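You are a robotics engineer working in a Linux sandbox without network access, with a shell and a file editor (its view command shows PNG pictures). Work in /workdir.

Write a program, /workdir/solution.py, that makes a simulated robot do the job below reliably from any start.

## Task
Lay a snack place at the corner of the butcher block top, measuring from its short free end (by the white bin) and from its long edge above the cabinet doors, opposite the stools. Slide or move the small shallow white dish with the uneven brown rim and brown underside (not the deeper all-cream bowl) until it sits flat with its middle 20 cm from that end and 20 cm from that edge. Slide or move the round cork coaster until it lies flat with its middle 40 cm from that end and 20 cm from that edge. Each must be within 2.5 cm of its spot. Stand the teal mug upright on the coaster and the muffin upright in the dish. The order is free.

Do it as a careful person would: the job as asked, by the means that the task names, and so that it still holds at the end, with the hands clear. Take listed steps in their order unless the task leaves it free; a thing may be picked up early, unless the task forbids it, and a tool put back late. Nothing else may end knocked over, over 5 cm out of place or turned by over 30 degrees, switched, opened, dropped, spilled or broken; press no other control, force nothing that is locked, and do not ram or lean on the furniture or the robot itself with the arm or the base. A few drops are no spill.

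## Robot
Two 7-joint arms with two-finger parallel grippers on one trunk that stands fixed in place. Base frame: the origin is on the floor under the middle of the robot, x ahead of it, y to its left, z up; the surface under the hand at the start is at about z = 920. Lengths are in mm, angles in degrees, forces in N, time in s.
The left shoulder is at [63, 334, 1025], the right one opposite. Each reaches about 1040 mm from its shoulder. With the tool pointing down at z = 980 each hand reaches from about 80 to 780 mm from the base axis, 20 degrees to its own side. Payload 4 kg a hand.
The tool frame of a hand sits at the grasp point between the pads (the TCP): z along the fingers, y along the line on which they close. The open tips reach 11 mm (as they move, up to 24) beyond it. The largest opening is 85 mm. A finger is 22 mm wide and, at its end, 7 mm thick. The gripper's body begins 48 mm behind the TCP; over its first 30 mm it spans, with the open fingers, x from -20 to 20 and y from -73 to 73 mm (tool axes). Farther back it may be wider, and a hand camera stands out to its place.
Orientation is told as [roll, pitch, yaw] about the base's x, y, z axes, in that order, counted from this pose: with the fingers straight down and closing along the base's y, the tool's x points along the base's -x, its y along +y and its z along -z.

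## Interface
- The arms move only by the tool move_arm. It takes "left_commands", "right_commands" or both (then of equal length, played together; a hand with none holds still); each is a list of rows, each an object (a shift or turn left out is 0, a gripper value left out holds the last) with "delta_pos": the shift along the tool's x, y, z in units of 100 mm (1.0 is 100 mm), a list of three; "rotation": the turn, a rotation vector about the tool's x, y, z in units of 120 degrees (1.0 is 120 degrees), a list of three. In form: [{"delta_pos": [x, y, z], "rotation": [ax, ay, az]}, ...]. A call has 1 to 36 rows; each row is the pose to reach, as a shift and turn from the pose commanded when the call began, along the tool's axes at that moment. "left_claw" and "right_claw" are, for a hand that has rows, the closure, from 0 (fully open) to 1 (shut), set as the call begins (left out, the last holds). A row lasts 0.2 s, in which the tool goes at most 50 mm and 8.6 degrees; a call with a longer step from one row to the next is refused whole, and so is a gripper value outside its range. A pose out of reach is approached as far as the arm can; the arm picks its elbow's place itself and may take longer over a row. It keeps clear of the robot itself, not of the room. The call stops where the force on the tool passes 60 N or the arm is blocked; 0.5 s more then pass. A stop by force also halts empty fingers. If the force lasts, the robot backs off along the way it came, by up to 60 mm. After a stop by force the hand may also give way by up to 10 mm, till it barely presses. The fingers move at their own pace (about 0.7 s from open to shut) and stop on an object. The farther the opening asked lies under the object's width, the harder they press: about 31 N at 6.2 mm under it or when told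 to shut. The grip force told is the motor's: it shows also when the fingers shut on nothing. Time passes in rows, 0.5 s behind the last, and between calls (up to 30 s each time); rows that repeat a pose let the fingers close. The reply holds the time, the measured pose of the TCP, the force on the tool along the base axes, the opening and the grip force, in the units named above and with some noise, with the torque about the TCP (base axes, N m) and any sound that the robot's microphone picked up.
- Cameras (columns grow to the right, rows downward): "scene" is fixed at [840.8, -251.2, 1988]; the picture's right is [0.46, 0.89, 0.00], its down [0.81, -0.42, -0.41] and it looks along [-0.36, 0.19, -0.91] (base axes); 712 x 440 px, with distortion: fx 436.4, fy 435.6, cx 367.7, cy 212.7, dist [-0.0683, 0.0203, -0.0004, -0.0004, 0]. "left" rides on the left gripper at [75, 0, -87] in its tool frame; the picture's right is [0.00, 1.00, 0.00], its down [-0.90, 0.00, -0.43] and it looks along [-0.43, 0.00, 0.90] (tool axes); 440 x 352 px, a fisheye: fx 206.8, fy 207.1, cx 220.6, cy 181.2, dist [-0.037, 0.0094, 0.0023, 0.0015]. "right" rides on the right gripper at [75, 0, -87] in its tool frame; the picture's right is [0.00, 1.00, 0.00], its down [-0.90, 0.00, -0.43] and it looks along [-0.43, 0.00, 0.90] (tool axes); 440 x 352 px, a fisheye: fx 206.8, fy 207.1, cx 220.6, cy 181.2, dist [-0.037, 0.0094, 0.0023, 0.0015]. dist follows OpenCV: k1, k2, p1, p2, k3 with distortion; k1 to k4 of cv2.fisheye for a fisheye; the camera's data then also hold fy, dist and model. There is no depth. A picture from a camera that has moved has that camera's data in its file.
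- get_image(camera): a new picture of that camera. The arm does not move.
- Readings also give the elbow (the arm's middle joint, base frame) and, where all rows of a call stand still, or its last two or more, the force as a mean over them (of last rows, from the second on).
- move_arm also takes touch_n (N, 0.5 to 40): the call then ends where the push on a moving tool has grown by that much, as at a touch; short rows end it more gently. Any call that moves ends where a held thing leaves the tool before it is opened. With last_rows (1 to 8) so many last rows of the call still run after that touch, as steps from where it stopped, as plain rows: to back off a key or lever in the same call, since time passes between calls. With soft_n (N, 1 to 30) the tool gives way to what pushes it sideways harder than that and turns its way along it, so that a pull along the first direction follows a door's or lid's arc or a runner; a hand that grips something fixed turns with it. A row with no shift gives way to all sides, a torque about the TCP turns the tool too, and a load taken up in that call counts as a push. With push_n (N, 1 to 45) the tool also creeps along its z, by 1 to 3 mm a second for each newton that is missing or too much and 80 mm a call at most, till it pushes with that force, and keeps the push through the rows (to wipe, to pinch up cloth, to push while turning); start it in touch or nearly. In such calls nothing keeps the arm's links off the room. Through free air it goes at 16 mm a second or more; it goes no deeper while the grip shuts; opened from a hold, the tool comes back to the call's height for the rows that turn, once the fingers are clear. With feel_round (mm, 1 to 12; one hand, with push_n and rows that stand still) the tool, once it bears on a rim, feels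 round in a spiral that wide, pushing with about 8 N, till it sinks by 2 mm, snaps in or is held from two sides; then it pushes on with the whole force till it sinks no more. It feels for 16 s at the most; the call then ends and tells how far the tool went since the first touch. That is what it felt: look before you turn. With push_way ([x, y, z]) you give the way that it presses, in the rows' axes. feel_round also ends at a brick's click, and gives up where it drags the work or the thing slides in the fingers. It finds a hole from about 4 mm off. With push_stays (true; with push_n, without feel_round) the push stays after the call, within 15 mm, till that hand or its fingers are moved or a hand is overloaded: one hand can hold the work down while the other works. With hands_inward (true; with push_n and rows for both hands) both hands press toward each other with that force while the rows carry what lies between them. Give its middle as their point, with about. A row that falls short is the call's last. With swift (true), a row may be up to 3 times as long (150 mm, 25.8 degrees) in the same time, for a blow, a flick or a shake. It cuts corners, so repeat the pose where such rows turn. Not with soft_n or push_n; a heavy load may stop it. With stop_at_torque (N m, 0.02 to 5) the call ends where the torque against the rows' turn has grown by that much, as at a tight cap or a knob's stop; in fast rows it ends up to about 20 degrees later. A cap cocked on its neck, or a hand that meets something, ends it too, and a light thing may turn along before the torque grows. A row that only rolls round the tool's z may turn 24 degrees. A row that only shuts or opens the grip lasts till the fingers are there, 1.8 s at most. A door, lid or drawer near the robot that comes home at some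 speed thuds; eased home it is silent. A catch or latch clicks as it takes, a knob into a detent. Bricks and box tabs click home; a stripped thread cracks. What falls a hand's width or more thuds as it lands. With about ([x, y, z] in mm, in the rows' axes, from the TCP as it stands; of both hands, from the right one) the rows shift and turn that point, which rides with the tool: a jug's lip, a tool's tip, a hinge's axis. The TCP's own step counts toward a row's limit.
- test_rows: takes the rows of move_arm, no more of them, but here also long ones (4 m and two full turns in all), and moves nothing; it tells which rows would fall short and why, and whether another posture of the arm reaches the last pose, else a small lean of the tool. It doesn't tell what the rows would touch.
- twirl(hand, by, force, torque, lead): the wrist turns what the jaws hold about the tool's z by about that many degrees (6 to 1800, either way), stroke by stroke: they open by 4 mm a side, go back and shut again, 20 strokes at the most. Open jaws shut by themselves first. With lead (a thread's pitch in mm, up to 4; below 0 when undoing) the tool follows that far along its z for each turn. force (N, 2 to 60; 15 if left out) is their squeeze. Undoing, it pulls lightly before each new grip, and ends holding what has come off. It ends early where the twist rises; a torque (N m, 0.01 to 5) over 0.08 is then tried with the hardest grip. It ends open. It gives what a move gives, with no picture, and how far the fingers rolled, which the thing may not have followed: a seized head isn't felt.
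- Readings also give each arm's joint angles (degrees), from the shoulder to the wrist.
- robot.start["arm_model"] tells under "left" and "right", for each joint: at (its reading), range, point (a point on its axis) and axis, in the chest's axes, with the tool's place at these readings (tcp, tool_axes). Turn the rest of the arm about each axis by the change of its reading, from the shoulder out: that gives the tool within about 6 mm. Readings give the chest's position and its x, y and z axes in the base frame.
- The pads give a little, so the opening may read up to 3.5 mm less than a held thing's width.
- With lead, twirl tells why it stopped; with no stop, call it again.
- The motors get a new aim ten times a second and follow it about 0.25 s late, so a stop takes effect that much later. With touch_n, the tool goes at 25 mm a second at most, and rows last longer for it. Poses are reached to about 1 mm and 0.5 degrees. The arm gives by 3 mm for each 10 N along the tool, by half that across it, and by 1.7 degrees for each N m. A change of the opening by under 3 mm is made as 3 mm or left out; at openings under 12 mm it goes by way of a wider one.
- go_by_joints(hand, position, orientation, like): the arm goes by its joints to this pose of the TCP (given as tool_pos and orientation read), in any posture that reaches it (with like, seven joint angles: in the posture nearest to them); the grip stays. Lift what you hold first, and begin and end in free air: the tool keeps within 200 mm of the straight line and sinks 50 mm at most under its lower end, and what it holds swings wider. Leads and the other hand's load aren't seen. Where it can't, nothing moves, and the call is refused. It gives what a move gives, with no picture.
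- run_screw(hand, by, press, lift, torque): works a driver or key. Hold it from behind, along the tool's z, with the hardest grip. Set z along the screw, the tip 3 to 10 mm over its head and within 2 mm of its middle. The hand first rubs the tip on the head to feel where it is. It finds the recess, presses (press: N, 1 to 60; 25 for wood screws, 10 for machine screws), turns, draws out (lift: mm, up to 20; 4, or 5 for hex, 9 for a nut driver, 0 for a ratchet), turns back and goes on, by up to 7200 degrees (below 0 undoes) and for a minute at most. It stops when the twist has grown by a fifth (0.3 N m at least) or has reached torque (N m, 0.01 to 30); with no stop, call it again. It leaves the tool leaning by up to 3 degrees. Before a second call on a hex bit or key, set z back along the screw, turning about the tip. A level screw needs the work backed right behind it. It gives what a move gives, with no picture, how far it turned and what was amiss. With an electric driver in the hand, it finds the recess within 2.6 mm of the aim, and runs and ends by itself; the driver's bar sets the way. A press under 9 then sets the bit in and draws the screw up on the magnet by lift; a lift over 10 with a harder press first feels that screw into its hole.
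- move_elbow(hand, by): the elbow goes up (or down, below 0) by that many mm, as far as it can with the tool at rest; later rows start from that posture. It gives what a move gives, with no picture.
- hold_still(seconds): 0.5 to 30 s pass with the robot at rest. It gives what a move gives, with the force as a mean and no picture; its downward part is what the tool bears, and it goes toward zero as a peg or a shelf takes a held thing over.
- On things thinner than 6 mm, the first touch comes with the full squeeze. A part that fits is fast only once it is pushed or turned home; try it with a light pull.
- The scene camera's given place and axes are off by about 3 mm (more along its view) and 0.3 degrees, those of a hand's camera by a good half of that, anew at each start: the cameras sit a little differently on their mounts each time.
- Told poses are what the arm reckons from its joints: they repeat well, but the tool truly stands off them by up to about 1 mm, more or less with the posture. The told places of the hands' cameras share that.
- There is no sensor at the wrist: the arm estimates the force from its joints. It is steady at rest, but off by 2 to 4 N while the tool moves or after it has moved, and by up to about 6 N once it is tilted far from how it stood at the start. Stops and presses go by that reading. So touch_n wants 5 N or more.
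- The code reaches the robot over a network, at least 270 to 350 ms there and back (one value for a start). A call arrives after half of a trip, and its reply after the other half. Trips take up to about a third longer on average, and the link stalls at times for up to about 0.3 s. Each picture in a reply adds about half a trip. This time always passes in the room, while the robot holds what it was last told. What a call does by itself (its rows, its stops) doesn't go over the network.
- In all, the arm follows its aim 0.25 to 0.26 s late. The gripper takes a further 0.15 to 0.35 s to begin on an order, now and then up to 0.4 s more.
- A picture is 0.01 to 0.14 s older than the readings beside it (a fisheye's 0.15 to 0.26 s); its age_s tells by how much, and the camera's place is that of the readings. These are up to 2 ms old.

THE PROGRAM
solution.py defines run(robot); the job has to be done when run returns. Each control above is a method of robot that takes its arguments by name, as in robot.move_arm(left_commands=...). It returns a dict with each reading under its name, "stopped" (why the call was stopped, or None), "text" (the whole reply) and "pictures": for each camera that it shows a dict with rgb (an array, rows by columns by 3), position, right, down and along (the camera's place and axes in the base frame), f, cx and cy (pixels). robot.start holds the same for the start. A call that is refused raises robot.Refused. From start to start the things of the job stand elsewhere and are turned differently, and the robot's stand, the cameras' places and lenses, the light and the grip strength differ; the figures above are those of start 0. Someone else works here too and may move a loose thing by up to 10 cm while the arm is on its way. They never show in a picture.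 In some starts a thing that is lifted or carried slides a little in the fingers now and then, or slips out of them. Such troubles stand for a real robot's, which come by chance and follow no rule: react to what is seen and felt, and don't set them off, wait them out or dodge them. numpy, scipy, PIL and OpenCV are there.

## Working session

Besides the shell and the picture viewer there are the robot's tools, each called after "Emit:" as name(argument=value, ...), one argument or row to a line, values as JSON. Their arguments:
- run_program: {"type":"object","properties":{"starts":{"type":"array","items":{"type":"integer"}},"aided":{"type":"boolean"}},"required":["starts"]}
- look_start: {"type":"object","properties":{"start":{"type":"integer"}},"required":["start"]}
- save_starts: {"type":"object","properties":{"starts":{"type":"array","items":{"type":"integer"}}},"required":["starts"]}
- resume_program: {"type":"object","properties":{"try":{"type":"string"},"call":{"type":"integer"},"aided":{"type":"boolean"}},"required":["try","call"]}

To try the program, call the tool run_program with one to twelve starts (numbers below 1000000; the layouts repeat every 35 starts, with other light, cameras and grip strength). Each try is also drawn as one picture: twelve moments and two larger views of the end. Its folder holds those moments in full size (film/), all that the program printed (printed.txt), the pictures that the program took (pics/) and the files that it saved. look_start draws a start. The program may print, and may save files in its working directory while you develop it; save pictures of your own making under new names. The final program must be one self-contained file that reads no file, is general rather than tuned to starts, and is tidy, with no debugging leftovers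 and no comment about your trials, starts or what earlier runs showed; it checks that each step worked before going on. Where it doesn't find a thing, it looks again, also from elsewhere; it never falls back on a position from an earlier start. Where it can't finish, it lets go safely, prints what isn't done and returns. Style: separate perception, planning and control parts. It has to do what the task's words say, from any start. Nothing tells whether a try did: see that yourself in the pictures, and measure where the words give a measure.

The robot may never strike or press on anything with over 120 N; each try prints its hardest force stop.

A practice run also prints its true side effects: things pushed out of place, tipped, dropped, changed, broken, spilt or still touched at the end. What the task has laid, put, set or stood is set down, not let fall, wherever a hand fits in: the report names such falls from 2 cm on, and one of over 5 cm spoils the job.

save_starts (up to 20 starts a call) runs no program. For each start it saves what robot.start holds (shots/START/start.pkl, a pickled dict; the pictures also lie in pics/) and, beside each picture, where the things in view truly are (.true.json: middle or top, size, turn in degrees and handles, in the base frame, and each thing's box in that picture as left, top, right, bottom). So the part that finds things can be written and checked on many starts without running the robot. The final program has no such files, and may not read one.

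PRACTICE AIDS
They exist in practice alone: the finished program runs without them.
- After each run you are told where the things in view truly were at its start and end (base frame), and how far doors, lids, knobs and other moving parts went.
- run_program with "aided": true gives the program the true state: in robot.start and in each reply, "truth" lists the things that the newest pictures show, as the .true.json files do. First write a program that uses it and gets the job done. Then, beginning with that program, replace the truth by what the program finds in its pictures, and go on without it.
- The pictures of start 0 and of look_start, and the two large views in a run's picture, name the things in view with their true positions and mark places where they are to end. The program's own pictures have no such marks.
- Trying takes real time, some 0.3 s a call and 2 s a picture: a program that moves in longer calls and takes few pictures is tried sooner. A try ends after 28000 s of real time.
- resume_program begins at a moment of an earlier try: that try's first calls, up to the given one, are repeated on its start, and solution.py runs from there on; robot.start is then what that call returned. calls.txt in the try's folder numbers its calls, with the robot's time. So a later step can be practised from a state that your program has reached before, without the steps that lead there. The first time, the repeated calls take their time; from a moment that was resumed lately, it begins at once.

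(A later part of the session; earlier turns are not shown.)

Emit:
run_program(
  starts=[102,24,19,130,10,131,132,133,134,135,136,137],
  aided=true,
)

```text
start 102: the program ran to its end; ended at 284 s after 148 calls; force stops 0; side effects: none; picture: runs/034_start102/film.png
truly, at the start (base frame, mm): game dish middle [605.0, 155.0, 941.0], turned 71.0 degrees; butcher block top top [780.0, -270.0, 920.0], turned 90.0 degrees; coaster middle [660.0, -250.0, 923.0], turned 90.0 degrees; mug middle [454.0, -99.0, 968.0], turned -42.0 degrees; muffin middle [815.0, -318.0, 957.0], turned -1.0 degrees; sponge middle [610.0, -340.0, 934.0]; spoon middle [721.0, -440.0, 923.0], turned 98.0 degrees
truly, at the end (base frame, mm): game dish middle [477.0, 259.0, 941.0], turned 79.0 degrees; butcher block top top [780.0, -270.0, 920.0], turned 90.0 degrees; coaster middle [472.0, 55.0, 923.0], turned 125.0 degrees; mug middle [488.0, 46.0, 975.0], turned -29.0 degrees; muffin middle [478.0, 261.0, 964.0], turned 55.0 degrees; jerky pouch middle [415.0, -1105.0, 1020.0], turned -180.0 degrees
The snack place is laid.

start 24: the program ran to its end; ended at 469 s after 237 calls; force stops 0; side effects: none; picture: runs/034_start24/film.png
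truly, at the start (base frame, mm): game dish middle [584.0, 215.0, 941.0], turned 99.0 degrees; butcher block top top [780.0, -270.0, 920.0], turned 90.0 degrees; coaster middle [660.0, -250.0, 923.0], turned 90.0 degrees; mug middle [556.0, -485.0, 968.0], turned 68.0 degrees; muffin middle [557.0, -67.0, 957.0], turned -126.0 degrees; sponge middle [610.0, -340.0, 934.0]; spoon middle [721.0, -440.0, 923.0], turned 98.0 degrees
truly, at the end (base frame, mm): game dish middle [473.0, 261.0, 941.0], turned 103.0 degrees; butcher block top top [780.0, -270.0, 920.0], turned 90.0 degrees; coaster middle [466.0, 56.0, 923.0], turned 125.0 degrees; mug middle [455.0, 70.0, 975.0], turned 131.0 degrees; muffin middle [474.0, 262.0, 964.0], turned -97.0 degrees
Looking afresh: the fingertips didn't meet the coaster.
Looking afresh: the fingertips didn't meet the coaster.
Looking afresh: the fingertips didn't meet the coaster.
Looking afresh: the fingertips didn't meet the coaster.
Looking afresh: the fingertips didn't meet the coaster.
The snack place is laid.

start 19: the program ran to its end; ended at 385 s after 196 calls; force stops 0; side effects: none; picture: runs/034_start19/film.png
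truly, at the start (base frame, mm): game dish middle [642.0, 87.0, 941.0], turned 96.0 degrees; butcher block top top [780.0, -270.0, 920.0], turned 90.0 degrees; coaster middle [660.0, -250.0, 923.0], turned 90.0 degrees; mug middle [413.0, -458.0, 968.0], turned 9.0 degrees; muffin middle [847.0, -18.0, 957.0], turned -64.0 degrees; sponge middle [610.0, -340.0, 934.0]; spoon middle [721.0, -440.0, 923.0], turned 98.0 degrees
truly, at the end (base frame, mm): game dish middle [475.0, 259.0, 941.0], turned 101.0 degrees; butcher block top top [780.0, -270.0, 920.0], turned 90.0 degrees; coaster middle [476.0, 54.0, 923.0], turned 125.0 degrees; mug middle [484.0, 70.0, 975.0], turned 69.0 degrees; muffin middle [479.0, 261.0, 964.0], turned -33.0 degrees
Looking afresh: the fingers didn't get the dish's wall.
Looking afresh: the fingertips didn't meet the coaster.
The snack place is laid.

start 130: the program ran to its end; ended at 274 s after 142 calls; force stops 0; side effects: none; picture: runs/034_start130/film.png
truly, at the start (base frame, mm): game dish middle [610.0, 324.0, 941.0], turned 172.0 degrees; butcher block top top [830.0, -170.0, 920.0], turned 90.0 degrees; coaster middle [710.0, -150.0, 923.0], turned 90.0 degrees; mug middle [599.0, -407.0, 968.0], turned -16.0 degrees; muffin middle [726.0, 15.0, 957.0], turned 154.0 degrees; sponge middle [660.0, -240.0, 934.0]; spoon middle [771.0, -340.0, 923.0], turned 98.0 degrees
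truly, at the end (base frame, mm): game dish middle [525.0, 355.0, 941.0], turned 171.0 degrees; butcher block top top [830.0, -170.0, 920.0], turned 90.0 degrees; coaster middle [522.0, 151.0, 923.0], turned 119.0 degrees; mug middle [541.0, 162.0, 975.0], turned 33.0 degrees; muffin middle [527.0, 354.0, 964.0], turned -177.0 degrees; jerky pouch middle [465.0, -1005.0, 1020.0], turned -180.0 degrees
The snack place is laid.

start 10: the program ran to its end; ended at 326 s after 171 calls; force stops 0; side effects: none; picture: runs/034_start10/film.png
truly, at the start (base frame, mm): game dish middle [408.0, 89.0, 941.0], turned 8.0 degrees; butcher block top top [680.0, -220.0, 920.0], turned 90.0 degrees; coaster middle [560.0, -200.0, 923.0], turned 90.0 degrees; mug middle [242.0, -209.0, 968.0], turned -177.0 degrees; muffin middle [776.0, -276.0, 957.0], turned -111.0 degrees; sponge middle [510.0, -290.0, 934.0]; spoon middle [621.0, -390.0, 923.0], turned 98.0 degrees; bowl middle [600.0, -530.0, 951.0], turned 90.0 degrees
truly, at the end (base frame, mm): game dish middle [368.0, 314.0, 941.0], turned 22.0 degrees; butcher block top top [680.0, -220.0, 920.0], turned 90.0 degrees; coaster middle [366.0, 109.0, 923.0], turned 130.0 degrees; mug middle [350.0, 101.0, 975.0], turned -147.0 degrees; muffin middle [370.0, 314.0, 964.0], turned -48.0 degrees; jerky pouch middle [315.0, -1055.0, 1020.0], turned -180.0 degrees; wooden catch-all bowl middle [315.0, -1100.0, 970.0], turned 90.0 degrees
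Looking afresh: the muffin slipped out of the fingers.
The snack place is laid.

start 131: the program ran to its end; ended at 390 s after 193 calls; force stops 0; side effects: none; picture: runs/034_start131/film.png
truly, at the start (base frame, mm): game dish middle [744.0, 240.0, 941.0], turned -13.0 degrees; butcher block top top [830.0, -270.0, 920.0], turned 90.0 degrees; coaster middle [710.0, -250.0, 923.0], turned 90.0 degrees; mug middle [467.0, -468.0, 968.0], turned -46.0 degrees; muffin middle [715.0, 19.0, 957.0], turned -11.0 degrees
truly, at the end (base frame, mm): game dish middle [524.0, 261.0, 941.0], turned -10.0 degrees; butcher block top top [830.0, -270.0, 920.0], turned 90.0 degrees; coaster middle [520.0, 61.0, 923.0], turned 122.0 degrees; mug middle [540.0, 67.0, 975.0], turned 15.0 degrees; muffin middle [530.0, 263.0, 964.0], turned 13.0 degrees
The snack place is laid.

start 132: the program ran to its end; ended at 342 s after 170 calls; force stops 0; side effects: none; picture: runs/034_start132/film.png
truly, at the start (base frame, mm): game dish middle [689.0, 32.0, 941.0], turned 164.0 degrees; butcher block top top [830.0, -270.0, 920.0], turned 90.0 degrees; coaster middle [710.0, -250.0, 923.0], turned 90.0 degrees; mug middle [530.0, -374.0, 968.0], turned -169.0 degrees; muffin middle [617.0, -125.0, 957.0], turned -60.0 degrees
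truly, at the end (base frame, mm): game dish middle [526.0, 260.0, 941.0], turned 158.0 degrees; butcher block top top [830.0, -270.0, 920.0], turned 90.0 degrees; coaster middle [532.0, 57.0, 923.0], turned 122.0 degrees; mug middle [521.0, 43.0, 975.0], turned -125.0 degrees; muffin middle [530.0, 259.0, 964.0], turned -28.0 degrees
The snack place is laid.

start 133: the program ran to its end; ended at 300 s after 145 calls; force stops 0; side effects: none; picture: runs/034_start133/film.png
truly, at the start (base frame, mm): game dish middle [578.0, 124.0, 941.0], turned 123.0 degrees; butcher block top top [680.0, -370.0, 920.0], turned 90.0 degrees; coaster middle [560.0, -350.0, 923.0], turned 90.0 degrees; mug middle [239.0, -374.0, 968.0], turned -79.0 degrees; muffin middle [519.0, -224.0, 957.0], turned 76.0 degrees; sponge middle [510.0, -440.0, 934.0]; spoon middle [621.0, -540.0, 923.0], turned 98.0 degrees
truly, at the end (base frame, mm): game dish middle [372.0, 156.0, 941.0], turned 112.0 degrees; butcher block top top [680.0, -370.0, 920.0], turned 90.0 degrees; coaster middle [374.0, -47.0, 923.0], turned 133.0 degrees; mug middle [388.0, -53.0, 975.0], turned -26.0 degrees; muffin middle [374.0, 153.0, 964.0], turned 119.0 degrees; bowl middle [600.0, -680.0, 951.0], turned 90.0 degrees
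The snack place is laid.

start 134: the program ran to its end; ended at 301 s after 150 calls; force stops 0; side effects: none; picture: runs/034_start134/film.png
truly, at the start (base frame, mm): game dish middle [423.0, 41.0, 941.0], turned -135.0 degrees; butcher block top top [680.0, -220.0, 920.0], turned 90.0 degrees; coaster middle [560.0, -200.0, 923.0], turned 90.0 degrees; mug middle [233.0, -180.0, 968.0], turned 126.0 degrees; muffin middle [699.0, -168.0, 957.0], turned 80.0 degrees; sponge middle [510.0, -290.0, 934.0]; spoon middle [621.0, -390.0, 923.0], turned 98.0 degrees
truly, at the end (base frame, mm): game dish middle [374.0, 313.0, 941.0], turned -117.0 degrees; butcher block top top [680.0, -220.0, 920.0], turned 90.0 degrees; coaster middle [371.0, 106.0, 923.0], turned 130.0 degrees; mug middle [357.0, 111.0, 975.0], turned 158.0 degrees; muffin middle [378.0, 314.0, 964.0], turned 130.0 degrees; jerky pouch middle [315.0, -1055.0, 1020.0], turned -180.0 degrees; wooden catch-all bowl middle [315.0, -1100.0, 970.0], turned 90.0 degrees
The snack place is laid.

start 135: the program ran to its end; ended at 557 s after 295 calls; force stops 0; side effects: none; picture: runs/034_start135/film.png
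truly, at the start (base frame, mm): game dish middle [576.0, -8.0, 941.0], turned 96.0 degrees; butcher block top top [780.0, -220.0, 920.0], turned 90.0 degrees; coaster middle [660.0, -200.0, 923.0], turned 90.0 degrees; mug middle [376.0, -323.0, 968.0], turned -124.0 degrees; muffin middle [754.0, 148.0, 957.0], turned -159.0 degrees; sponge middle [610.0, -290.0, 934.0]
truly, at the end (base frame, mm): game dish middle [476.0, 309.0, 941.0], turned 124.0 degrees; butcher block top top [780.0, -220.0, 920.0], turned 90.0 degrees; coaster middle [660.0, -200.0, 923.0], turned 90.0 degrees; mug middle [376.0, -323.0, 968.0], turned -124.0 degrees; muffin middle [477.0, 307.0, 964.0], turned -147.0 degrees
Not done: the coaster on its spot; the mug upright on the coaster.

start 136: the program ran to its end; ended at 290 s after 146 calls; force stops 0; side effects: none; picture: runs/034_start136/film.png
truly, at the start (base frame, mm): game dish middle [497.0, -60.0, 941.0], turned 163.0 degrees; butcher block top top [780.0, -220.0, 920.0], turned 90.0 degrees; coaster middle [660.0, -200.0, 923.0], turned 90.0 degrees; mug middle [381.0, -301.0, 968.0], turned -36.0 degrees; muffin middle [679.0, -49.0, 957.0], turned -167.0 degrees; sponge middle [610.0, -290.0, 934.0]; spoon middle [721.0, -390.0, 923.0], turned 98.0 degrees
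truly, at the end (base frame, mm): game dish middle [475.0, 310.0, 941.0], turned -160.0 degrees; butcher block top top [780.0, -220.0, 920.0], turned 90.0 degrees; coaster middle [472.0, 106.0, 923.0], turned 123.0 degrees; mug middle [493.0, 109.0, 975.0], turned 5.0 degrees; muffin middle [477.0, 313.0, 964.0], turned -138.0 degrees
The snack place is laid.

start 137: the program ran to its end; ended at 362 s after 184 calls; force stops 0; side effects: none; picture: runs/034_start137/film.png
truly, at the start (base frame, mm): game dish middle [605.0, 155.0, 941.0], turned 71.0 degrees; butcher block top top [780.0, -270.0, 920.0], turned 90.0 degrees; coaster middle [660.0, -250.0, 923.0], turned 90.0 degrees; mug middle [454.0, -100.0, 968.0], turned -42.0 degrees; muffin middle [815.0, -318.0, 957.0], turned -1.0 degrees; sponge middle [610.0, -340.0, 934.0]; spoon middle [721.0, -440.0, 923.0], turned 98.0 degrees
truly, at the end (base frame, mm): game dish middle [474.0, 258.0, 941.0], turned 79.0 degrees; butcher block top top [780.0, -270.0, 920.0], turned 90.0 degrees; coaster middle [473.0, 61.0, 923.0], turned 126.0 degrees; mug middle [489.0, 53.0, 975.0], turned -26.0 degrees; muffin middle [476.0, 261.0, 964.0], turned 56.0 degrees; jerky pouch middle [415.0, -1105.0, 1020.0], turned -180.0 degrees
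Looking afresh: the fingertips didn't meet the coaster.
Looking afresh: the fingertips didn't meet the coaster.
The snack place is laid.
```

```bash
cd /workdir; grep -n -B12 "didn't meet the coaster" runs/034_start24/log.txt | cut -c1-260 | head -60; echo; grep -n -B6 "didn't meet the coaster" runs/034_start137/log.txt runs/034_start19/log.txt | cut -c1-260
```

```text
138-  #83 picture right 19
139-cand coaster [(0.71, [4.0, -0.0])]
140-sight coaster [ 664.5 -250.5] err [ 4.5 -0.5] floor 0.0  turn None 90.0
141-  #84 t=167.1 right rows=7 {} [664.0, -251.0, 985.4] F [0.7, 0.2, 0.7] w 34.3 0.1 j3 -2 | coaster [ 660. -250.] z923.0 tilt0 yaw90.0   
142-  #85 picture right 20
143-cand coaster [(0.59, [4.0, -2.0])]
144-sight coaster [ 664.5 -252.5] err [ 4.5 -2.5] floor 0.0  turn None 90.0
145-  #86 t=168.8 right rows=1 {} [664.4, -252.0, 976.7] F [1.0, 0.7, 1.0] w 34.3 0.1 j3 -2 | coaster [ 660. -250.] z923.0 tilt0 yaw90.0   
146-  #87 t=170.3 right rows=3 {} [664.8, -252.9, 961.7] F [0.4, 1.1, -0.3] w 34.3 0.0 j3 -2 | coaster [ 660. -250.] z923.0 tilt0 yaw90.0   
147-  #88 t=172.8 right rows=8 {'touch_n': 6} [664.5, -251.9, 948.9] F [-1.0, -1.4, 4.1] w 34.8 0.8 j3 -2 | coaster [ 660. -250.] z923.0 tilt0 yaw90.0   
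148-  #89 t=173.9 right rows=1 {'right_claw': 0.6} [664.5, -251.9, 948.9] F [-0.9, -1.3, 4.1] w 34.8 0.2 j3 -2 | coaster [ 660. -250.] z923.0 tilt0 yaw90.0   
149-  #90 t=176.3 right rows=8 {} [664.2, -252.1, 1076.3] F [0.2, 0.0, -0.1] w 34.3 0.0 j3 -1 | coaster [ 660. -250.] z923.0 tilt0 yaw90.0   
150:PRINT Looking afresh: the fingertips didn't meet the coaster.
--
170-  #101 picture right 23
171-cand coaster [(0.72, [4.0, 0.0])]
172-sight coaster [ 663.5 -249.5] err [3.5 0.5] floor 0.0  turn None 90.0
173-  #102 t=200.9 right rows=7 {} [664.0, -249.7, 984.6] F [2.2, 0.2, -0.8] w 34.1 0.0 j3 -1 | coaster [ 660. -250.] z923.0 tilt0 yaw90.0   
174-  #103 picture right 24
175-cand coaster [(0.68, [4.0, 0.0])]
176-sight coaster [ 663.5 -249.5] err [3.5 0.5] floor 0.0  turn None 90.0
177-  #104 t=202.6 right rows=1 {} [663.0, -249.9, 977.1] F [2.3, -0.2, -1.0] w 34.1 0.1 j3 -1 | coaster [ 660. -250.] z923.0 tilt0 yaw90.0   
178-  #105 t=204.1 right rows=3 {} [664.0, -249.5, 961.6] F [2.1, 1.7, 1.6] w 34.1 0.2 j3 -1 | coaster [ 660. -250.] z923.0 tilt0 yaw90.0   
179-  #106 t=206.6 right rows=8 {'touch_n': 6} [663.8, -248.8, 948.9] F [-0.8, 0.9, 5.9] w 34.1 0.0 j3 -1 | coaster [ 660. -250.] z923.0 tilt0 yaw90.0   
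180-  #107 t=207.6 right rows=1 {'right_claw': 0.6} [663.8, -248.8, 948.9] F [-0.9, 0.9, 5.9] w 34.1 0.1 j3 -1 | coaster [ 660. -250.] z923.0 tilt0 yaw90.0   
181-  #108 t=210.1 right rows=8 {} [662.7, -249.2, 1076.9] F [2.0, -0.7, -0.3] w 34.1 0.0 j3 -1 | coaster [ 660. -250.] z923.0 tilt0 yaw90.0   
182:PRINT Looking afresh: the fingertips didn't meet the coaster.
--
202-  #119 picture right 27
203-cand coaster [(0.67, [4.0, -2.0])]
204-sight coaster [ 664.5 -251.5] err [ 4.5 -1.5] floor 0.0  turn None 90.0
205-  #120 t=236.0 right rows=7 {} [664.9, -251.6, 984.4] F [1.1, 0.2, -1.0] w 34.3 0.0 j3 1 | coaster [ 660. -250.] z923.0 tilt0 yaw90.0   
206-  #121 picture right 28
207-cand coaster [(0.61, [4.0, 0.0])]
208-sight coaster [ 664.5 -249.5] err [4.5 0.5] floor 0.0  turn None 90.0
209-  #122 t=237.6 right rows=1 {} [664.2, -249.6, 977.4] F [0.4, 1.0, -0.2] w 34.3 0.0 j3 1 | coaster [ 660. -250.] z923.0 tilt0 yaw90.0   
210-  #123 t=239.2 right rows=3 {} [664.7, -249.8, 961.8] F [0.6, 0.3, -0.2] w 34.3 0.1 j3 1 | coaster [ 660. -250.] z923.0 tilt0 yaw90.0   
211-  #124 t=241.6 right rows=8 {'touch_n': 6} [665.0, -248.9, 948.9] F [0.5, -0.2, 4.3] w 34.3 0.8 j3 1 | coaster [ 660. -250.] z923.0 tilt0 yaw90.0   
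212-  #125 t=242.7 right rows=1 {'right_claw': 0.6} [665.0, -248.9, 948.9] F [0.5, -0.3, 4.5] w 34.3 0.3 j3 1 | coaster [ 660. -250.] z923.0 tilt0 yaw90.0   
213-  #126 t=245.1 right rows=8 {} [664.5, -249.0, 1076.5] F [1.3, 1.4, 0.3] w 34.3 0.1 j3 2 | coaster [ 660. -250.] z923.0 tilt0 yaw90.0   
214:PRINT Looking afresh: the fingertips didn't meet the coaster.
--
234-  #137 picture right 31
235-cand coaster [(0.75, [2.0, -2.0])]
236-sight coaster [ 662.5 -251.5] err [ 2.5 -1.5] floor 0.0  turn None 90.0
237-  #138 t=272.2 right rows=7 {} [662.0, -251.6, 984.1] F [1.8, 0.8, -0.1] w 34.1 0.0 j3 2 | coaster [ 660. -250.] z923.0 tilt0 yaw90.0   
238-  #139 picture right 32
239-cand coaster [(0.62, [2.0, -2.0])]
240-sight coaster [ 662.5 -252.5] err [ 2.5 -2.5] floor 0.0  turn None 90.0
241-  #140 t=273.9 right rows=1 {} [662.8, -253.0, 977.1] F [1.3, 1.2, 0.7] w 34.1 0.0 j3 2 | coaster [ 660. -250.] z923.0 tilt0 yaw90.0   
242-  #141 t=275.4 right rows=3 {} [662.8, -252.0, 962.1] F [2.0, 1.5, 0.1] w 34.1 0.0 j3 2 | coaster [ 660. -250.] z923.0 tilt0 yaw90.0   
243-  #142 t=277.9 right rows=8 {'touch_n': 6} [663.0, -252.9, 949.0] F [2.1, 1.2, 4.3] w 34.1 0.3 j3 2 | coaster [ 660. -250.] z923.0 tilt0 yaw90.0   
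244-  #143 t=278.9 right rows=1 {'right_claw': 0.6} [663.0, -252.9, 949.0] F [2.0, 1.3, 4.5] w 34.1 0.1 j3 2 | coaster [ 660. -250.] z923.0 tilt0 yaw90.0   
245-  #144 t=281.4 right rows=8 {} [662.2, -253.1, 1076.5] F [1.1, 0.5, -0.8] w 34.1 0.1 j3 3 | coaster [ 660. -250.] z923.0 tilt0 yaw90.0   
246:PRINT Looking afresh: the fingertips didn't meet the coaster.
--
266-  #155 picture right 35
267-cand coaster [(0.71, [-0.0, 0.0])]
268-sight coaster [ 659.5 -249.5] err [-0.5  0.5] floor 0.0  turn None 90.0
269-  #156 t=309.5 right rows=7 {} [659.3, -249.7, 984.7] F [2.3, 1.0, -0.3] w 34.1 0.1 j3 -1 | coaster [ 660. -250.] z923.0 tilt0 yaw90.0   

runs/034_start137/log.txt-147-sight coaster [ 660.5 -250.5] err [ 0.5 -0.5] floor 0.0  turn None 90.0
runs/034_start137/log.txt-148-  #89 t=179.1 right rows=1 {} [660.2, -250.1, 977.9] F [1.1, 1.1, 1.3] w 34.0 0.1 j3 -1 | coaster [ 660. -250.] z923.0 tilt0 yaw90.0   
runs/034_start137/log.txt-149-  #90 t=181.4 right rows=3 {} [661.2, -250.7, 961.6] F [0.7, 1.4, 1.8] w 34.0 0.1 j3 -1 | coaster [ 660. -250.] z923.0 tilt0 yaw90.0   
runs/034_start137/log.txt-150-  #91 t=183.8 right rows=8 {'touch_n': 6} [660.4, -250.4, 949.8] F [0.3, 2.1, 6.6] w 34.4 0.3 j3 -1 | coaster [ 660. -250.] z923.0 tilt0 yaw90.0   
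runs/034_start137/log.txt-151-  #92 t=184.9 right rows=1 {'right_claw': 0.6} [660.4, -250.4, 949.8] F [0.2, 2.1, 6.7] w 34.4 0.2 j3 -1 | coaster [ 660. -250.] z923.0 tilt0 yaw90.0   
runs/034_start137/log.txt-152-  #93 t=187.4 right rows=8 {} [660.0, -249.9, 1074.8] F [0.3, 0.8, 1.2] w 34.0 0.1 j3 -1 | coaster [ 660. -250.] z923.0 tilt0 yaw90.0   
runs/034_start137/log.txt:153:PRINT Looking afresh: the fingertips didn't meet the coaster.
--
runs/034_start137/log.txt-179-sight coaster [ 661.5 -250.5] err [ 1.5 -0.5] floor 0.0  turn None 90.0
runs/034_start137/log.txt-180-  #107 t=214.9 right rows=1 {} [660.9, -250.8, 977.5] F [-1.1, 2.1, 1.1] w 33.6 0.0 j3 -1 | coaster [ 660. -250.] z923.0 tilt0 yaw90.0   
runs/034_start137/log.txt-181-  #108 t=216.5 right rows=3 {} [661.9, -250.1, 961.7] F [0.2, 0.2, 2.4] w 33.6 0.1 j3 -1 | coaster [ 660. -250.] z923.0 tilt0 yaw90.0   
runs/034_start137/log.txt-182-  #109 t=218.9 right rows=8 {'touch_n': 6} [661.6, -250.6, 949.6] F [-0.9, 0.6, 6.8] w 34.0 0.2 j3 -1 | coaster [ 660. -250.] z923.0 tilt0 yaw90.0   
runs/034_start137/log.txt-183-  #110 t=219.9 right rows=1 {'right_claw': 0.6} [661.7, -250.6, 949.6] F [-0.9, 0.4, 7.1] w 34.0 0.6 j3 -1 | coaster [ 660. -250.] z923.0 tilt0 yaw90.0   
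runs/034_start137/log.txt-184-  #111 t=222.3 right rows=8 {} [661.5, -250.4, 1075.1] F [0.5, 1.5, 0.4] w 33.6 0.0 j3 -1 | coaster [ 660. -250.] z923.0 tilt0 yaw90.0   
runs/034_start137/log.txt:185:PRINT Looking afresh: the fingertips didn't meet the coaster.
--
runs/034_start19/log.txt-188-sight coaster [ 661.9 -249.4] err [1.9 0.6] floor 0.0  turn None 90.0
runs/034_start19/log.txt-189-  #116 t=231.8 right rows=1 {} [662.0, -249.3, 976.6] F [-0.3, 0.7, 1.7] w 33.6 0.0 j3 -1 | coaster [ 660. -250.] z923.0 tilt0 yaw90.0   
runs/034_start19/log.txt-190-  #117 t=233.3 right rows=3 {} [661.9, -249.8, 961.6] F [-0.7, 0.4, 1.7] w 33.6 0.1 j3 -1 | coaster [ 660. -250.] z923.0 tilt0 yaw90.0   
runs/034_start19/log.txt-191-  #118 t=235.7 right rows=8 {'touch_n': 6} [661.9, -249.7, 950.0] F [-1.7, 0.0, 6.7] w 34.0 0.2 j3 -1 | coaster [ 660. -250.] z923.0 tilt0 yaw90.0   
runs/034_start19/log.txt-192-  #119 t=236.7 right rows=1 {'right_claw': 0.6} [661.9, -249.7, 950.0] F [-1.7, 0.0, 6.8] w 34.0 1.3 j3 -1 | coaster [ 660. -250.] z923.0 tilt0 yaw90.0   
runs/034_start19/log.txt-193-  #120 t=239.1 right rows=8 {} [661.5, -248.9, 1075.0] F [0.5, 0.0, -0.3] w 33.6 0.0 j3 -1 | coaster [ 660. -250.] z923.0 tilt0 yaw90.0   
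runs/034_start19/log.txt:194:PRINT Looking afresh: the fingertips didn't meet the coaster.
```

```bash
cd /workdir; grep -nE "cand coaster|sight coaster|GRIP|PRINT|cand mug|sight mug" runs/034_start135/log.txt | cut -c1-200 | head -70
```

```text
36:cand mug [(0.88, [-13.0, -4.0])]
44:cand mug [(0.84, [9.0, 0.0])]
45:sight mug [ 395.4 -306.6] err [8.5 0.3] floor 0.0  turn 232.0 -124.0
46:cand mug [(0.85, [9.0, -1.0])]
47:sight mug [ 395.4 -307.6] err [ 8.5 -0.7] floor 0.0  turn 232.0 -124.0
48:cand coaster [(0.84, [-11.0, 1.0]), (0.34, [77.0, 661.0]), (0.33, [19.0, -503.0])]
52:cand coaster [(0.24, [33.0, 89.0]), (0.22, [-127.0, -101.0]), (0.22, [-207.0, -87.0])]
59:cand coaster [(0.31, [97.0, 665.0]), (0.27, [247.0, 663.0]), (0.22, [-141.0, 665.0])]
63:cand coaster [(0.29, [-87.0, 661.0]), (0.25, [-177.0, 401.0]), (0.24, [-161.0, 659.0])]
67:cand coaster [(0.36, [-223.0, 363.0]), (0.21, [-145.0, 95.0]), (0.21, [-215.0, 11.0])]
75:cand coaster [(0.34, [-233.0, -135.0]), (0.26, [-219.0, -219.0]), (0.25, [-219.0, -43.0])]
79:cand coaster [(0.44, [-231.0, -143.0]), (0.27, [-223.0, -367.0]), (0.26, [-159.0, -391.0])]
80:sight coaster [ 429.4 -342.6] err [-230.6 -142.6] floor 0.0  turn None 90.0
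84:cand coaster [(0.29, [-230.0, -132.0])]
91:cand coaster [(0.38, [-75.0, 591.0]), (0.36, [95.0, 661.0]), (0.25, [87.0, 417.0])]
95:cand coaster [(0.29, [79.0, 435.0]), (0.24, [-25.0, 87.0]), (0.24, [15.0, 95.0])]
103:cand coaster [(0.41, [-35.0, 83.0]), (0.23, [271.0, -47.0]), (0.23, [35.0, 89.0])]
107:cand coaster [(0.28, [-129.0, -357.0]), (0.26, [55.0, -463.0]), (0.23, [17.0, -461.0])]
108:GRIP dish [580.4  -4.6] [473.4 309.4] ('left', 22, 0, 90, 0.0, 0.0) rel False
140:cand mug [(0.88, [-13.0, -4.0])]
141:cand coaster [(0.85, [-11.0, 1.0]), (0.35, [-175.0, 631.0]), (0.34, [79.0, 663.0])]
146:cand coaster [(0.34, [5.0, 1.0]), (0.26, [33.0, 91.0]), (0.25, [-151.0, -55.0])]
153:cand coaster [(0.37, [-273.0, 663.0]), (0.34, [-85.0, 663.0]), (0.28, [-159.0, 633.0])]
157:cand coaster [(0.32, [-161.0, 631.0]), (0.28, [-85.0, 661.0]), (0.26, [-277.0, 663.0])]
161:cand coaster [(0.38, [-221.0, 365.0]), (0.25, [-123.0, 201.0]), (0.24, [-215.0, 11.0])]
169:cand coaster [(0.35, [-241.0, -137.0]), (0.27, [-219.0, -43.0]), (0.24, [-219.0, -219.0])]
173:cand coaster [(0.49, [-231.0, -143.0]), (0.27, [-161.0, -391.0]), (0.27, [-223.0, -367.0])]
174:sight coaster [ 429.4 -342.6] err [-230.6 -142.6] floor 0.0  turn None 90.0
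178:cand coaster [(0.29, [-213.0, -130.0])]
185:cand coaster [(0.35, [95.0, 661.0]), (0.34, [-75.0, 591.0]), (0.23, [87.0, 419.0])]
189:cand coaster [(0.3, [-3.0, 89.0]), (0.28, [79.0, 435.0]), (0.19, [-71.0, 359.0])]
197:cand coaster [(0.27, [271.0, -45.0]), (0.25, [-1.0, 85.0]), (0.23, [35.0, 89.0])]
201:cand coaster [(0.28, [-129.0, -381.0]), (0.25, [17.0, -487.0]), (0.24, [55.0, -463.0])]
202:GRIP muffin [756.4 147.4] [478.4 307.4] ('left', 24, -40, 180.0, 0.0, 65.0) rel 255
254:cand mug [(0.88, [-13.0, -4.0])]
255:cand coaster [(0.85, [-11.0, 1.0]), (0.34, [19.0, -503.0]), (0.33, [-175.0, 629.0])]
260:cand coaster [(0.25, [35.0, 89.0]), (0.23, [-127.0, -107.0]), (0.23, [-153.0, -53.0])]
264:cand coaster [(0.22, [173.0, -541.0]), (0.21, [15.0, -461.0]), (0.2, [37.0, -583.0])]
271:cand coaster [(0.31, [-161.0, 629.0]), (0.29, [-87.0, 661.0]), (0.24, [-277.0, 661.0])]
275:cand coaster [(0.4, [-221.0, 365.0]), (0.26, [-125.0, 201.0]), (0.24, [-213.0, 11.0])]
283:cand coaster [(0.36, [-241.0, -137.0]), (0.26, [-219.0, -51.0]), (0.25, [-219.0, -221.0])]
287:cand coaster [(0.48, [-233.0, -143.0]), (0.25, [-225.0, -367.0]), (0.24, [-143.0, -243.0])]
288:sight coaster [ 427.4 -342.6] err [-232.6 -142.6] floor 0.0  turn None 90.0
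292:cand coaster [(0.22, [-216.0, -132.0])]
299:cand coaster [(0.36, [95.0, 661.0]), (0.35, [-75.0, 591.0]), (0.22, [287.0, 537.0])]
303:cand coaster [(0.28, [-3.0, 89.0]), (0.2, [53.0, 195.0]), (0.19, [99.0, 363.0])]
311:cand coaster [(0.28, [271.0, -45.0]), (0.27, [3.0, 93.0]), (0.25, [-33.0, 87.0])]
315:cand coaster [(0.26, [57.0, -461.0]), (0.23, [15.0, -493.0]), (0.2, [187.0, -241.0])]
319:cand mug [(0.83, [9.0, -1.0])]
320:sight mug [ 395.4 -307.6] err [ 8.5 -0.7] floor 0.0  turn 232.0 -124.0
321:cand mug [(0.85, [8.0, -1.0])]
322:sight mug [ 394.4 -307.6] err [ 7.5 -0.7] floor 0.0  turn 232.0 -124.0
347:cand mug [(0.88, [-13.0, -4.0])]
348:cand coaster [(0.85, [-11.0, 1.0]), (0.35, [77.0, 663.0]), (0.34, [-177.0, 629.0])]
353:cand coaster [(0.24, [3.0, 93.0]), (0.24, [-127.0, -105.0]), (0.23, [-153.0, -53.0])]
360:cand coaster [(0.32, [97.0, 667.0]), (0.28, [247.0, 663.0]), (0.23, [-79.0, 671.0])]
364:cand coaster [(0.33, [-161.0, 631.0]), (0.26, [-85.0, 661.0]), (0.26, [-277.0, 661.0])]
368:cand coaster [(0.37, [-221.0, 365.0]), (0.27, [-123.0, 201.0]), (0.22, [-145.0, 139.0])]
376:cand coaster [(0.31, [-231.0, -137.0]), (0.26, [-219.0, -45.0]), (0.24, [-221.0, -221.0])]
380:cand coaster [(0.46, [-233.0, -145.0]), (0.26, [-161.0, -391.0]), (0.25, [-221.0, -367.0])]
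381:sight coaster [ 427.4 -344.6] err [-232.6 -144.6] floor 0.0  turn None 90.0
385:cand coaster [(0.27, [-216.0, -127.0])]
392:cand coaster [(0.37, [95.0, 661.0]), (0.33, [-75.0, 591.0]), (0.21, [79.0, 441.0])]
396:cand coaster [(0.29, [-1.0, 91.0]), (0.19, [99.0, 325.0]), (0.19, [99.0, 371.0])]
404:cand coaster [(0.24, [3.0, 93.0]), (0.24, [271.0, -45.0]), (0.22, [-35.0, 85.0])]
408:cand coaster [(0.27, [-129.0, -357.0]), (0.24, [55.0, -463.0]), (0.23, [17.0, -503.0])]
411:PRINT Not done: the coaster on its spot; the mug upright on the coaster.
```

View /workdir/runs/034_start135/film.png

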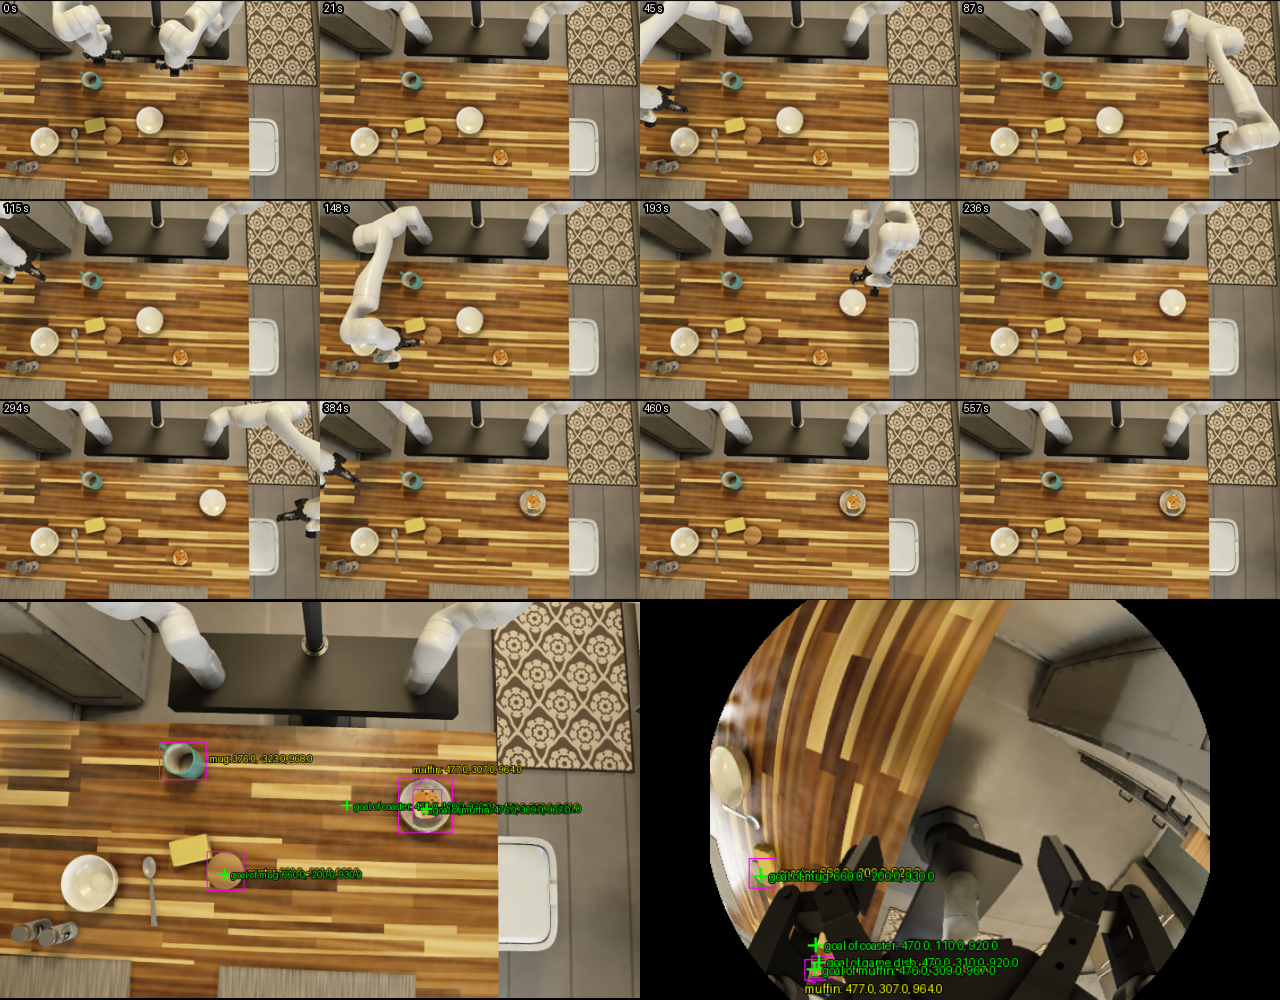

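```bash
cd /workdir; sed -n 46,54p runs/034_start135/log.txt | cut -c1-220; sed -n 141,147p runs/034_start135/log.txt | cut -c1-220; echo; grep -h "'touch_n': 6" runs/027_*/log.txt runs/034_*/log.txt | cut -c1-200; cat dev/show.py
```

```text
cand mug [(0.85, [9.0, -1.0])]
sight mug [ 395.4 -307.6] err [ 8.5 -0.7] floor 0.0  turn 232.0 -124.0
cand coaster [(0.84, [-11.0, 1.0]), (0.34, [77.0, 661.0]), (0.33, [19.0, -503.0])]
  #31 t=74.3 right joints [597.8, -210.5, 1140.6] off 0.3 [12, 23, 0, 62, 0, 81, 0] like [13, 23, 0, 62, 0, 81, 0] 
  #32 t=75.4 right rows=1 {'right_claw': 0.0} [597.7, -210.4, 1140.6] F [-2.3, -0.3, -1.7] w 85.2 0.2 j3 0 | muffin [754. 148.] z957.0 tilt0 yaw-159.0   
  #33 picture right 5
cand coaster [(0.24, [33.0, 89.0]), (0.22, [-127.0, -101.0]), (0.22, [-207.0, -87.0])]
  #34 t=78.7 right joints [512.4, -544.8, 1163.9] off 0.6 [-25, 21, 1, 59, 0, 93, 0] like [-25, 21, 0, 60, 0, 93, 0] 
  #35 t=81.5 right joints [241.2, -736.4, 1189.9] off 0.9 [-64, 20, 3, 56, -1, 105, 1] like [-66, 19, 0, 57, 0, 104, 0] 
cand coaster [(0.85, [-11.0, 1.0]), (0.35, [-175.0, 631.0]), (0.34, [79.0, 663.0])]
  #99 t=203.8 right joints [498.7, -563.5, 1165.7] off 0.4 [-29, 21, -1, 59, 0, 93, 0] like [-28, 20, 0, 60, 0, 93, 0] 
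  #100 t=206.6 right joints [597.6, -210.4, 1140.6] off 0.2 [12, 23, -1, 62, 0, 81, 0] like [13, 23, 0, 62, 0, 81, 0] 
  #101 t=207.7 right rows=1 {'right_claw': 0.0} [597.7, -210.7, 1141.0] F [-1.1, 0.0, -3.3] w 85.2 0.0 j3 -1 | dish [476. 309.] z941.0 tilt0 yaw124.0   
  #102 picture right 20
cand coaster [(0.34, [5.0, 1.0]), (0.26, [33.0, 91.0]), (0.25, [-151.0, -55.0])]
  #103 t=211.0 right joints [512.0, -545.5, 1164.7] off 0.7 [-25, 21, 1, 58, -1, 93, 1] like [-25, 21, 0, 60, 0, 93, 0] 

  #94 t=192.9 right rows=9 {'touch_n': 6} [659.9, -198.0, 951.0] F [-0.4, 0.4, -0.7] w 34.0 0.3 j3 0 | coaster [ 661. -200.] z923.0 tilt0 yaw90.0 STOP stopped in row 9 (right hand): the force on the t
  #105 t=209.6 right rows=8 {'touch_n': 6} [658.9, -196.7, 950.1] F [-0.3, 1.8, 0.9] w 33.6 0.2 j3 0 | coaster [ 660. -200.] z923.0 tilt0 yaw90.0 STOP stopped in row 8 (right hand): the force on the t
  #127 t=240.5 right rows=8 {'touch_n': 6} [662.3, -252.3, 950.2] F [-0.4, 0.0, 3.6] w 34.4 0.1 j3 -1 | coaster [ 660. -250.] z923.0 tilt0 yaw90.0 STOP stopped in row 8 (right hand): the force on the 
  #109 t=213.2 right rows=9 {'touch_n': 6} [612.4, -299.6, 950.7] F [2.7, -1.8, 2.9] w 34.0 0.1 j3 0 | coaster [ 610. -300.] z923.0 tilt0 yaw90.0 STOP stopped in row 9 (right hand): the force on the t
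  #88 t=176.6 right rows=8 {'touch_n': 6} [662.5, -299.3, 949.8] F [-1.3, -0.6, 1.3] w 34.0 0.2 j3 -2 | coaster [ 660. -300.] z923.0 tilt0 yaw90.0 STOP stopped in row 8 (right hand): the force on the 
  #113 t=233.9 left rows=9 {'touch_n': 6} [484.7, -4.6, 950.3] F [0.0, 0.9, 2.0] w 34.0 0.5 j3 -1 | coaster [480.  -4.] z923.0 tilt0 yaw125.0 STOP stopped in row 9 (left hand): the force on the tool c
  #88 t=170.6 right rows=8 {'touch_n': 6} [612.4, -251.5, 950.1] F [-1.7, 1.3, -0.2] w 34.0 0.4 j3 -1 | coaster [ 610. -250.] z923.0 tilt0 yaw90.0 STOP stopped in row 8 (right hand): the force on the 
  #104 t=210.1 right rows=8 {'touch_n': 6} [660.0, -198.1, 952.0] F [-0.8, 0.2, 3.9] w 34.0 0.1 j3 -4 | coaster [ 660. -200.] z923.0 tilt0 yaw90.0 STOP stopped in row 8 (right hand): the force on the 
  #88 t=191.4 right rows=8 {'touch_n': 6} [659.6, -352.7, 949.8] F [-0.1, 2.4, 1.1] w 34.4 0.0 j3 -1 | coaster [ 660. -350.] z923.0 tilt0 yaw90.0 STOP stopped in row 8 (right hand): the force on the t
  #92 t=183.8 right rows=9 {'touch_n': 6} [658.4, -301.5, 949.7] F [-0.9, -1.7, 4.9] w 34.4 0.2 j3 -1 | coaster [ 660. -300.] z923.0 tilt0 yaw90.0   
  #110 t=215.0 right rows=8 {'touch_n': 6} [658.9, -299.7, 950.0] F [-0.5, -1.7, 0.0] w 33.6 0.0 j3 -1 | coaster [ 660. -300.] z923.0 tilt0 yaw90.0 STOP stopped in row 8 (right hand): the force on the
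  #92 t=193.2 right rows=8 {'touch_n': 6} [561.8, -198.7, 950.5] F [0.4, -0.8, 2.0] w 34.0 0.0 j3 -1 | coaster [ 560. -200.] z923.0 tilt0 yaw90.0 STOP stopped in row 8 (right hand): the force on the t
  #132 t=280.4 left rows=8 {'touch_n': 6} [372.1, 100.3, 950.1] F [-0.4, -1.4, 2.3] w 34.0 0.1 j3 -3 | coaster [372. 103.] z923.0 tilt0 yaw129.0 STOP stopped in row 8 (left hand): the force on the too
  #152 t=282.3 right rows=8 {'touch_n': 6} [711.9, -150.5, 951.1] F [-0.4, -0.2, 1.0] w 34.3 0.0 j3 -1 | coaster [ 710. -150.] z923.0 tilt0 yaw90.0 STOP stopped in row 8 (right hand): the force on the
  #85 t=168.1 right rows=8 {'touch_n': 6} [660.4, -148.7, 951.7] F [-1.4, 1.6, 0.8] w 33.9 0.0 j3 -4 | coaster [ 660. -150.] z923.0 tilt0 yaw90.0 STOP stopped in row 8 (right hand): the force on the t
  #114 t=215.4 right rows=8 {'touch_n': 6} [560.4, -199.0, 950.6] F [-0.6, -0.6, -0.5] w 34.3 0.0 j3 0 | coaster [ 560. -200.] z923.0 tilt0 yaw90.0 STOP stopped in row 8 (right hand): the force on the
  #91 t=179.1 right rows=8 {'touch_n': 6} [662.4, -253.6, 950.1] F [0.9, 0.0, 2.6] w 34.4 0.0 j3 0 | coaster [ 660. -250.] z923.0 tilt0 yaw90.0 STOP stopped in row 8 (right hand): the force on the too
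  #84 t=160.5 right rows=8 {'touch_n': 6} [710.7, -149.2, 950.9] F [-0.7, 0.1, 2.7] w 34.0 0.3 j3 -1 | coaster [ 710. -150.] z923.0 tilt0 yaw90.0 STOP stopped in row 8 (right hand): the force on the t
  #112 t=227.7 right rows=8 {'touch_n': 6} [710.7, -249.8, 951.2] F [-1.7, 0.7, -0.8] w 34.4 0.1 j3 -5 | coaster [ 710. -250.] z923.0 tilt0 yaw90.0 STOP stopped in row 8 (right hand): the force on the
  #137 t=285.6 left rows=8 {'touch_n': 6} [536.5, 55.5, 950.3] F [-0.4, -1.1, 0.6] w 33.5 0.2 j3 -2 | coaster [536.  56.] z923.0 tilt0 yaw122.0 STOP stopped in row 8 (left hand): the force on the tool
  #111 t=222.3 right rows=8 {'touch_n': 6} [711.5, -250.5, 951.0] F [-0.7, 0.8, 2.9] w 34.1 0.0 j3 -5 | coaster [ 710. -250.] z923.0 tilt0 yaw90.0 STOP stopped in row 8 (right hand): the force on the 
  #90 t=188.1 right rows=8 {'touch_n': 6} [562.8, -348.6, 950.0] F [-0.3, -0.5, 0.9] w 34.3 0.0 j3 -1 | coaster [ 560. -350.] z923.0 tilt0 yaw90.0 STOP stopped in row 8 (right hand): the force on the 
  #92 t=188.4 right rows=8 {'touch_n': 6} [562.9, -201.3, 950.3] F [0.1, -0.3, -0.7] w 33.9 0.2 j3 -1 | coaster [ 560. -200.] z923.0 tilt0 yaw90.0 STOP stopped in row 8 (right hand): the force on the 
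  #86 t=171.8 right rows=8 {'touch_n': 6} [662.2, -200.5, 950.0] F [-1.7, 0.6, 3.0] w 34.8 0.4 j3 0 | coaster [ 660. -200.] z923.0 tilt0 yaw90.0 STOP stopped in row 8 (right hand): the force on the to
  #91 t=183.8 right rows=8 {'touch_n': 6} [660.4, -250.4, 949.8] F [0.3, 2.1, 6.6] w 34.4 0.3 j3 -1 | coaster [ 660. -250.] z923.0 tilt0 yaw90.0   
  #109 t=218.9 right rows=8 {'touch_n': 6} [661.6, -250.6, 949.6] F [-0.9, 0.6, 6.8] w 34.0 0.2 j3 -1 | coaster [ 660. -250.] z923.0 tilt0 yaw90.0   
  #127 t=256.4 right rows=9 {'touch_n': 6} [658.4, -249.8, 950.1] F [-0.4, 2.7, 2.1] w 34.0 0.4 j3 1 | coaster [ 660. -250.] z923.0 tilt0 yaw90.0 STOP stopped in row 9 (right hand): the force on the t
  #118 t=235.7 right rows=8 {'touch_n': 6} [661.9, -249.7, 950.0] F [-1.7, 0.0, 6.7] w 34.0 0.2 j3 -1 | coaster [ 660. -250.] z923.0 tilt0 yaw90.0   
  #136 t=268.4 right rows=9 {'touch_n': 6} [662.2, -248.6, 950.1] F [-0.8, 0.7, 2.8] w 34.4 0.1 j3 -1 | coaster [ 660. -250.] z923.0 tilt0 yaw90.0 STOP stopped in row 9 (right hand): the force on the 
  #88 t=172.8 right rows=8 {'touch_n': 6} [664.5, -251.9, 948.9] F [-1.0, -1.4, 4.1] w 34.8 0.8 j3 -2 | coaster [ 660. -250.] z923.0 tilt0 yaw90.0   
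  #106 t=206.6 right rows=8 {'touch_n': 6} [663.8, -248.8, 948.9] F [-0.8, 0.9, 5.9] w 34.1 0.0 j3 -1 | coaster [ 660. -250.] z923.0 tilt0 yaw90.0   
  #124 t=241.6 right rows=8 {'touch_n': 6} [665.0, -248.9, 948.9] F [0.5, -0.2, 4.3] w 34.3 0.8 j3 1 | coaster [ 660. -250.] z923.0 tilt0 yaw90.0   
  #142 t=277.9 right rows=8 {'touch_n': 6} [663.0, -252.9, 949.0] F [2.1, 1.2, 4.3] w 34.1 0.3 j3 2 | coaster [ 660. -250.] z923.0 tilt0 yaw90.0   
  #160 t=315.4 right rows=9 {'touch_n': 6} [657.6, -247.2, 949.0] F [1.9, 0.3, 5.8] w 34.3 1.0 j3 -2 | coaster [ 660. -250.] z923.0 tilt0 yaw90.0   
  #178 t=349.9 right rows=8 {'touch_n': 6} [663.6, -252.1, 948.9] F [3.3, 2.0, 1.3] w 33.7 0.0 j3 0 | coaster [ 660. -250.] z923.0 tilt0 yaw90.0 STOP stopped in row 8 (right hand): the force on the to
import sys,pickle,cv2,numpy as np
ims=[]
for a in sys.argv[1:]:
    run,idx=a.split(':'); S=pickle.load(open(f'runs/{run}/snaps.pkl','rb'))
    for i in idx.split(','):
        im=np.asarray(S[int(i)]['pic']['rgb']).astype(np.uint8); im=cv2.resize(im,(int(im.shape[1]*352/im.shape[0]),352))
        im=np.ascontiguousarray(im); cv2.putText(im,f'{run[4:]}:{i}',(4,16),0,.55,(255,0,255),2); ims.append(im)
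rows=[[]]
for im in ims:
    if sum(x.shape[1] for x in rows[-1])+im.shape[1]>1460: rows.append([])
    rows[-1].append(im)
rows=[np.hstack(r) for r in rows]; W=max(r.shape[1] for r in rows)
cv2.imwrite('dev/s.png',np.vstack([np.pad(r,((0,0),(0,W-r.shape[1]),(0,0))) for r in rows])[...,::-1])
```

```bash
cd /workdir; python dev/show.py 034_start135:5,20 034_start136:5 034_start24:5,19,20; cat dev/crop.py; grep -h -A0 "^cand coaster" runs/034_*/log.txt | wc -l
```

```text
import sys,pickle,cv2,numpy as np
sys.path.insert(0,'dev'); import sol
ims=[]
for a in sys.argv[1:]:
    run,idx=a.split(':'); S=pickle.load(open(f'runs/{run}/snaps.pkl','rb'))
    for i in idx.split(','):
        s=S[int(i)]; m=s['truth']['muffin']; v=sol.View(s['pic'],None)
        g=sol.Grid.around(np.array(m['centre'][:2]),70,0.5); c=v.colours(g.xy,45)
        im=np.ascontiguousarray(c.rgb.astype(np.uint8)); cv2.putText(im,f'{run[4:]}:{i}',(4,16),0,.5,(255,0,255),1)
        k=np.zeros_like(im); k[c.grey]=(128,128,128); k[c.white]=255; k[c.wood]=(120,70,20); k[c.yellow]=(200,200,0)
        ims.append(np.vstack([im,k]))
rows=[np.hstack(ims[i:i+5]) for i in range(0,len(ims),5)]; W=max(r.shape[1] for r in rows)
cv2.imwrite('dev/s.png',np.vstack([np.pad(r,((0,0),(0,W-r.shape[1]),(0,0))) for r in rows])[...,::-1])
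485
```

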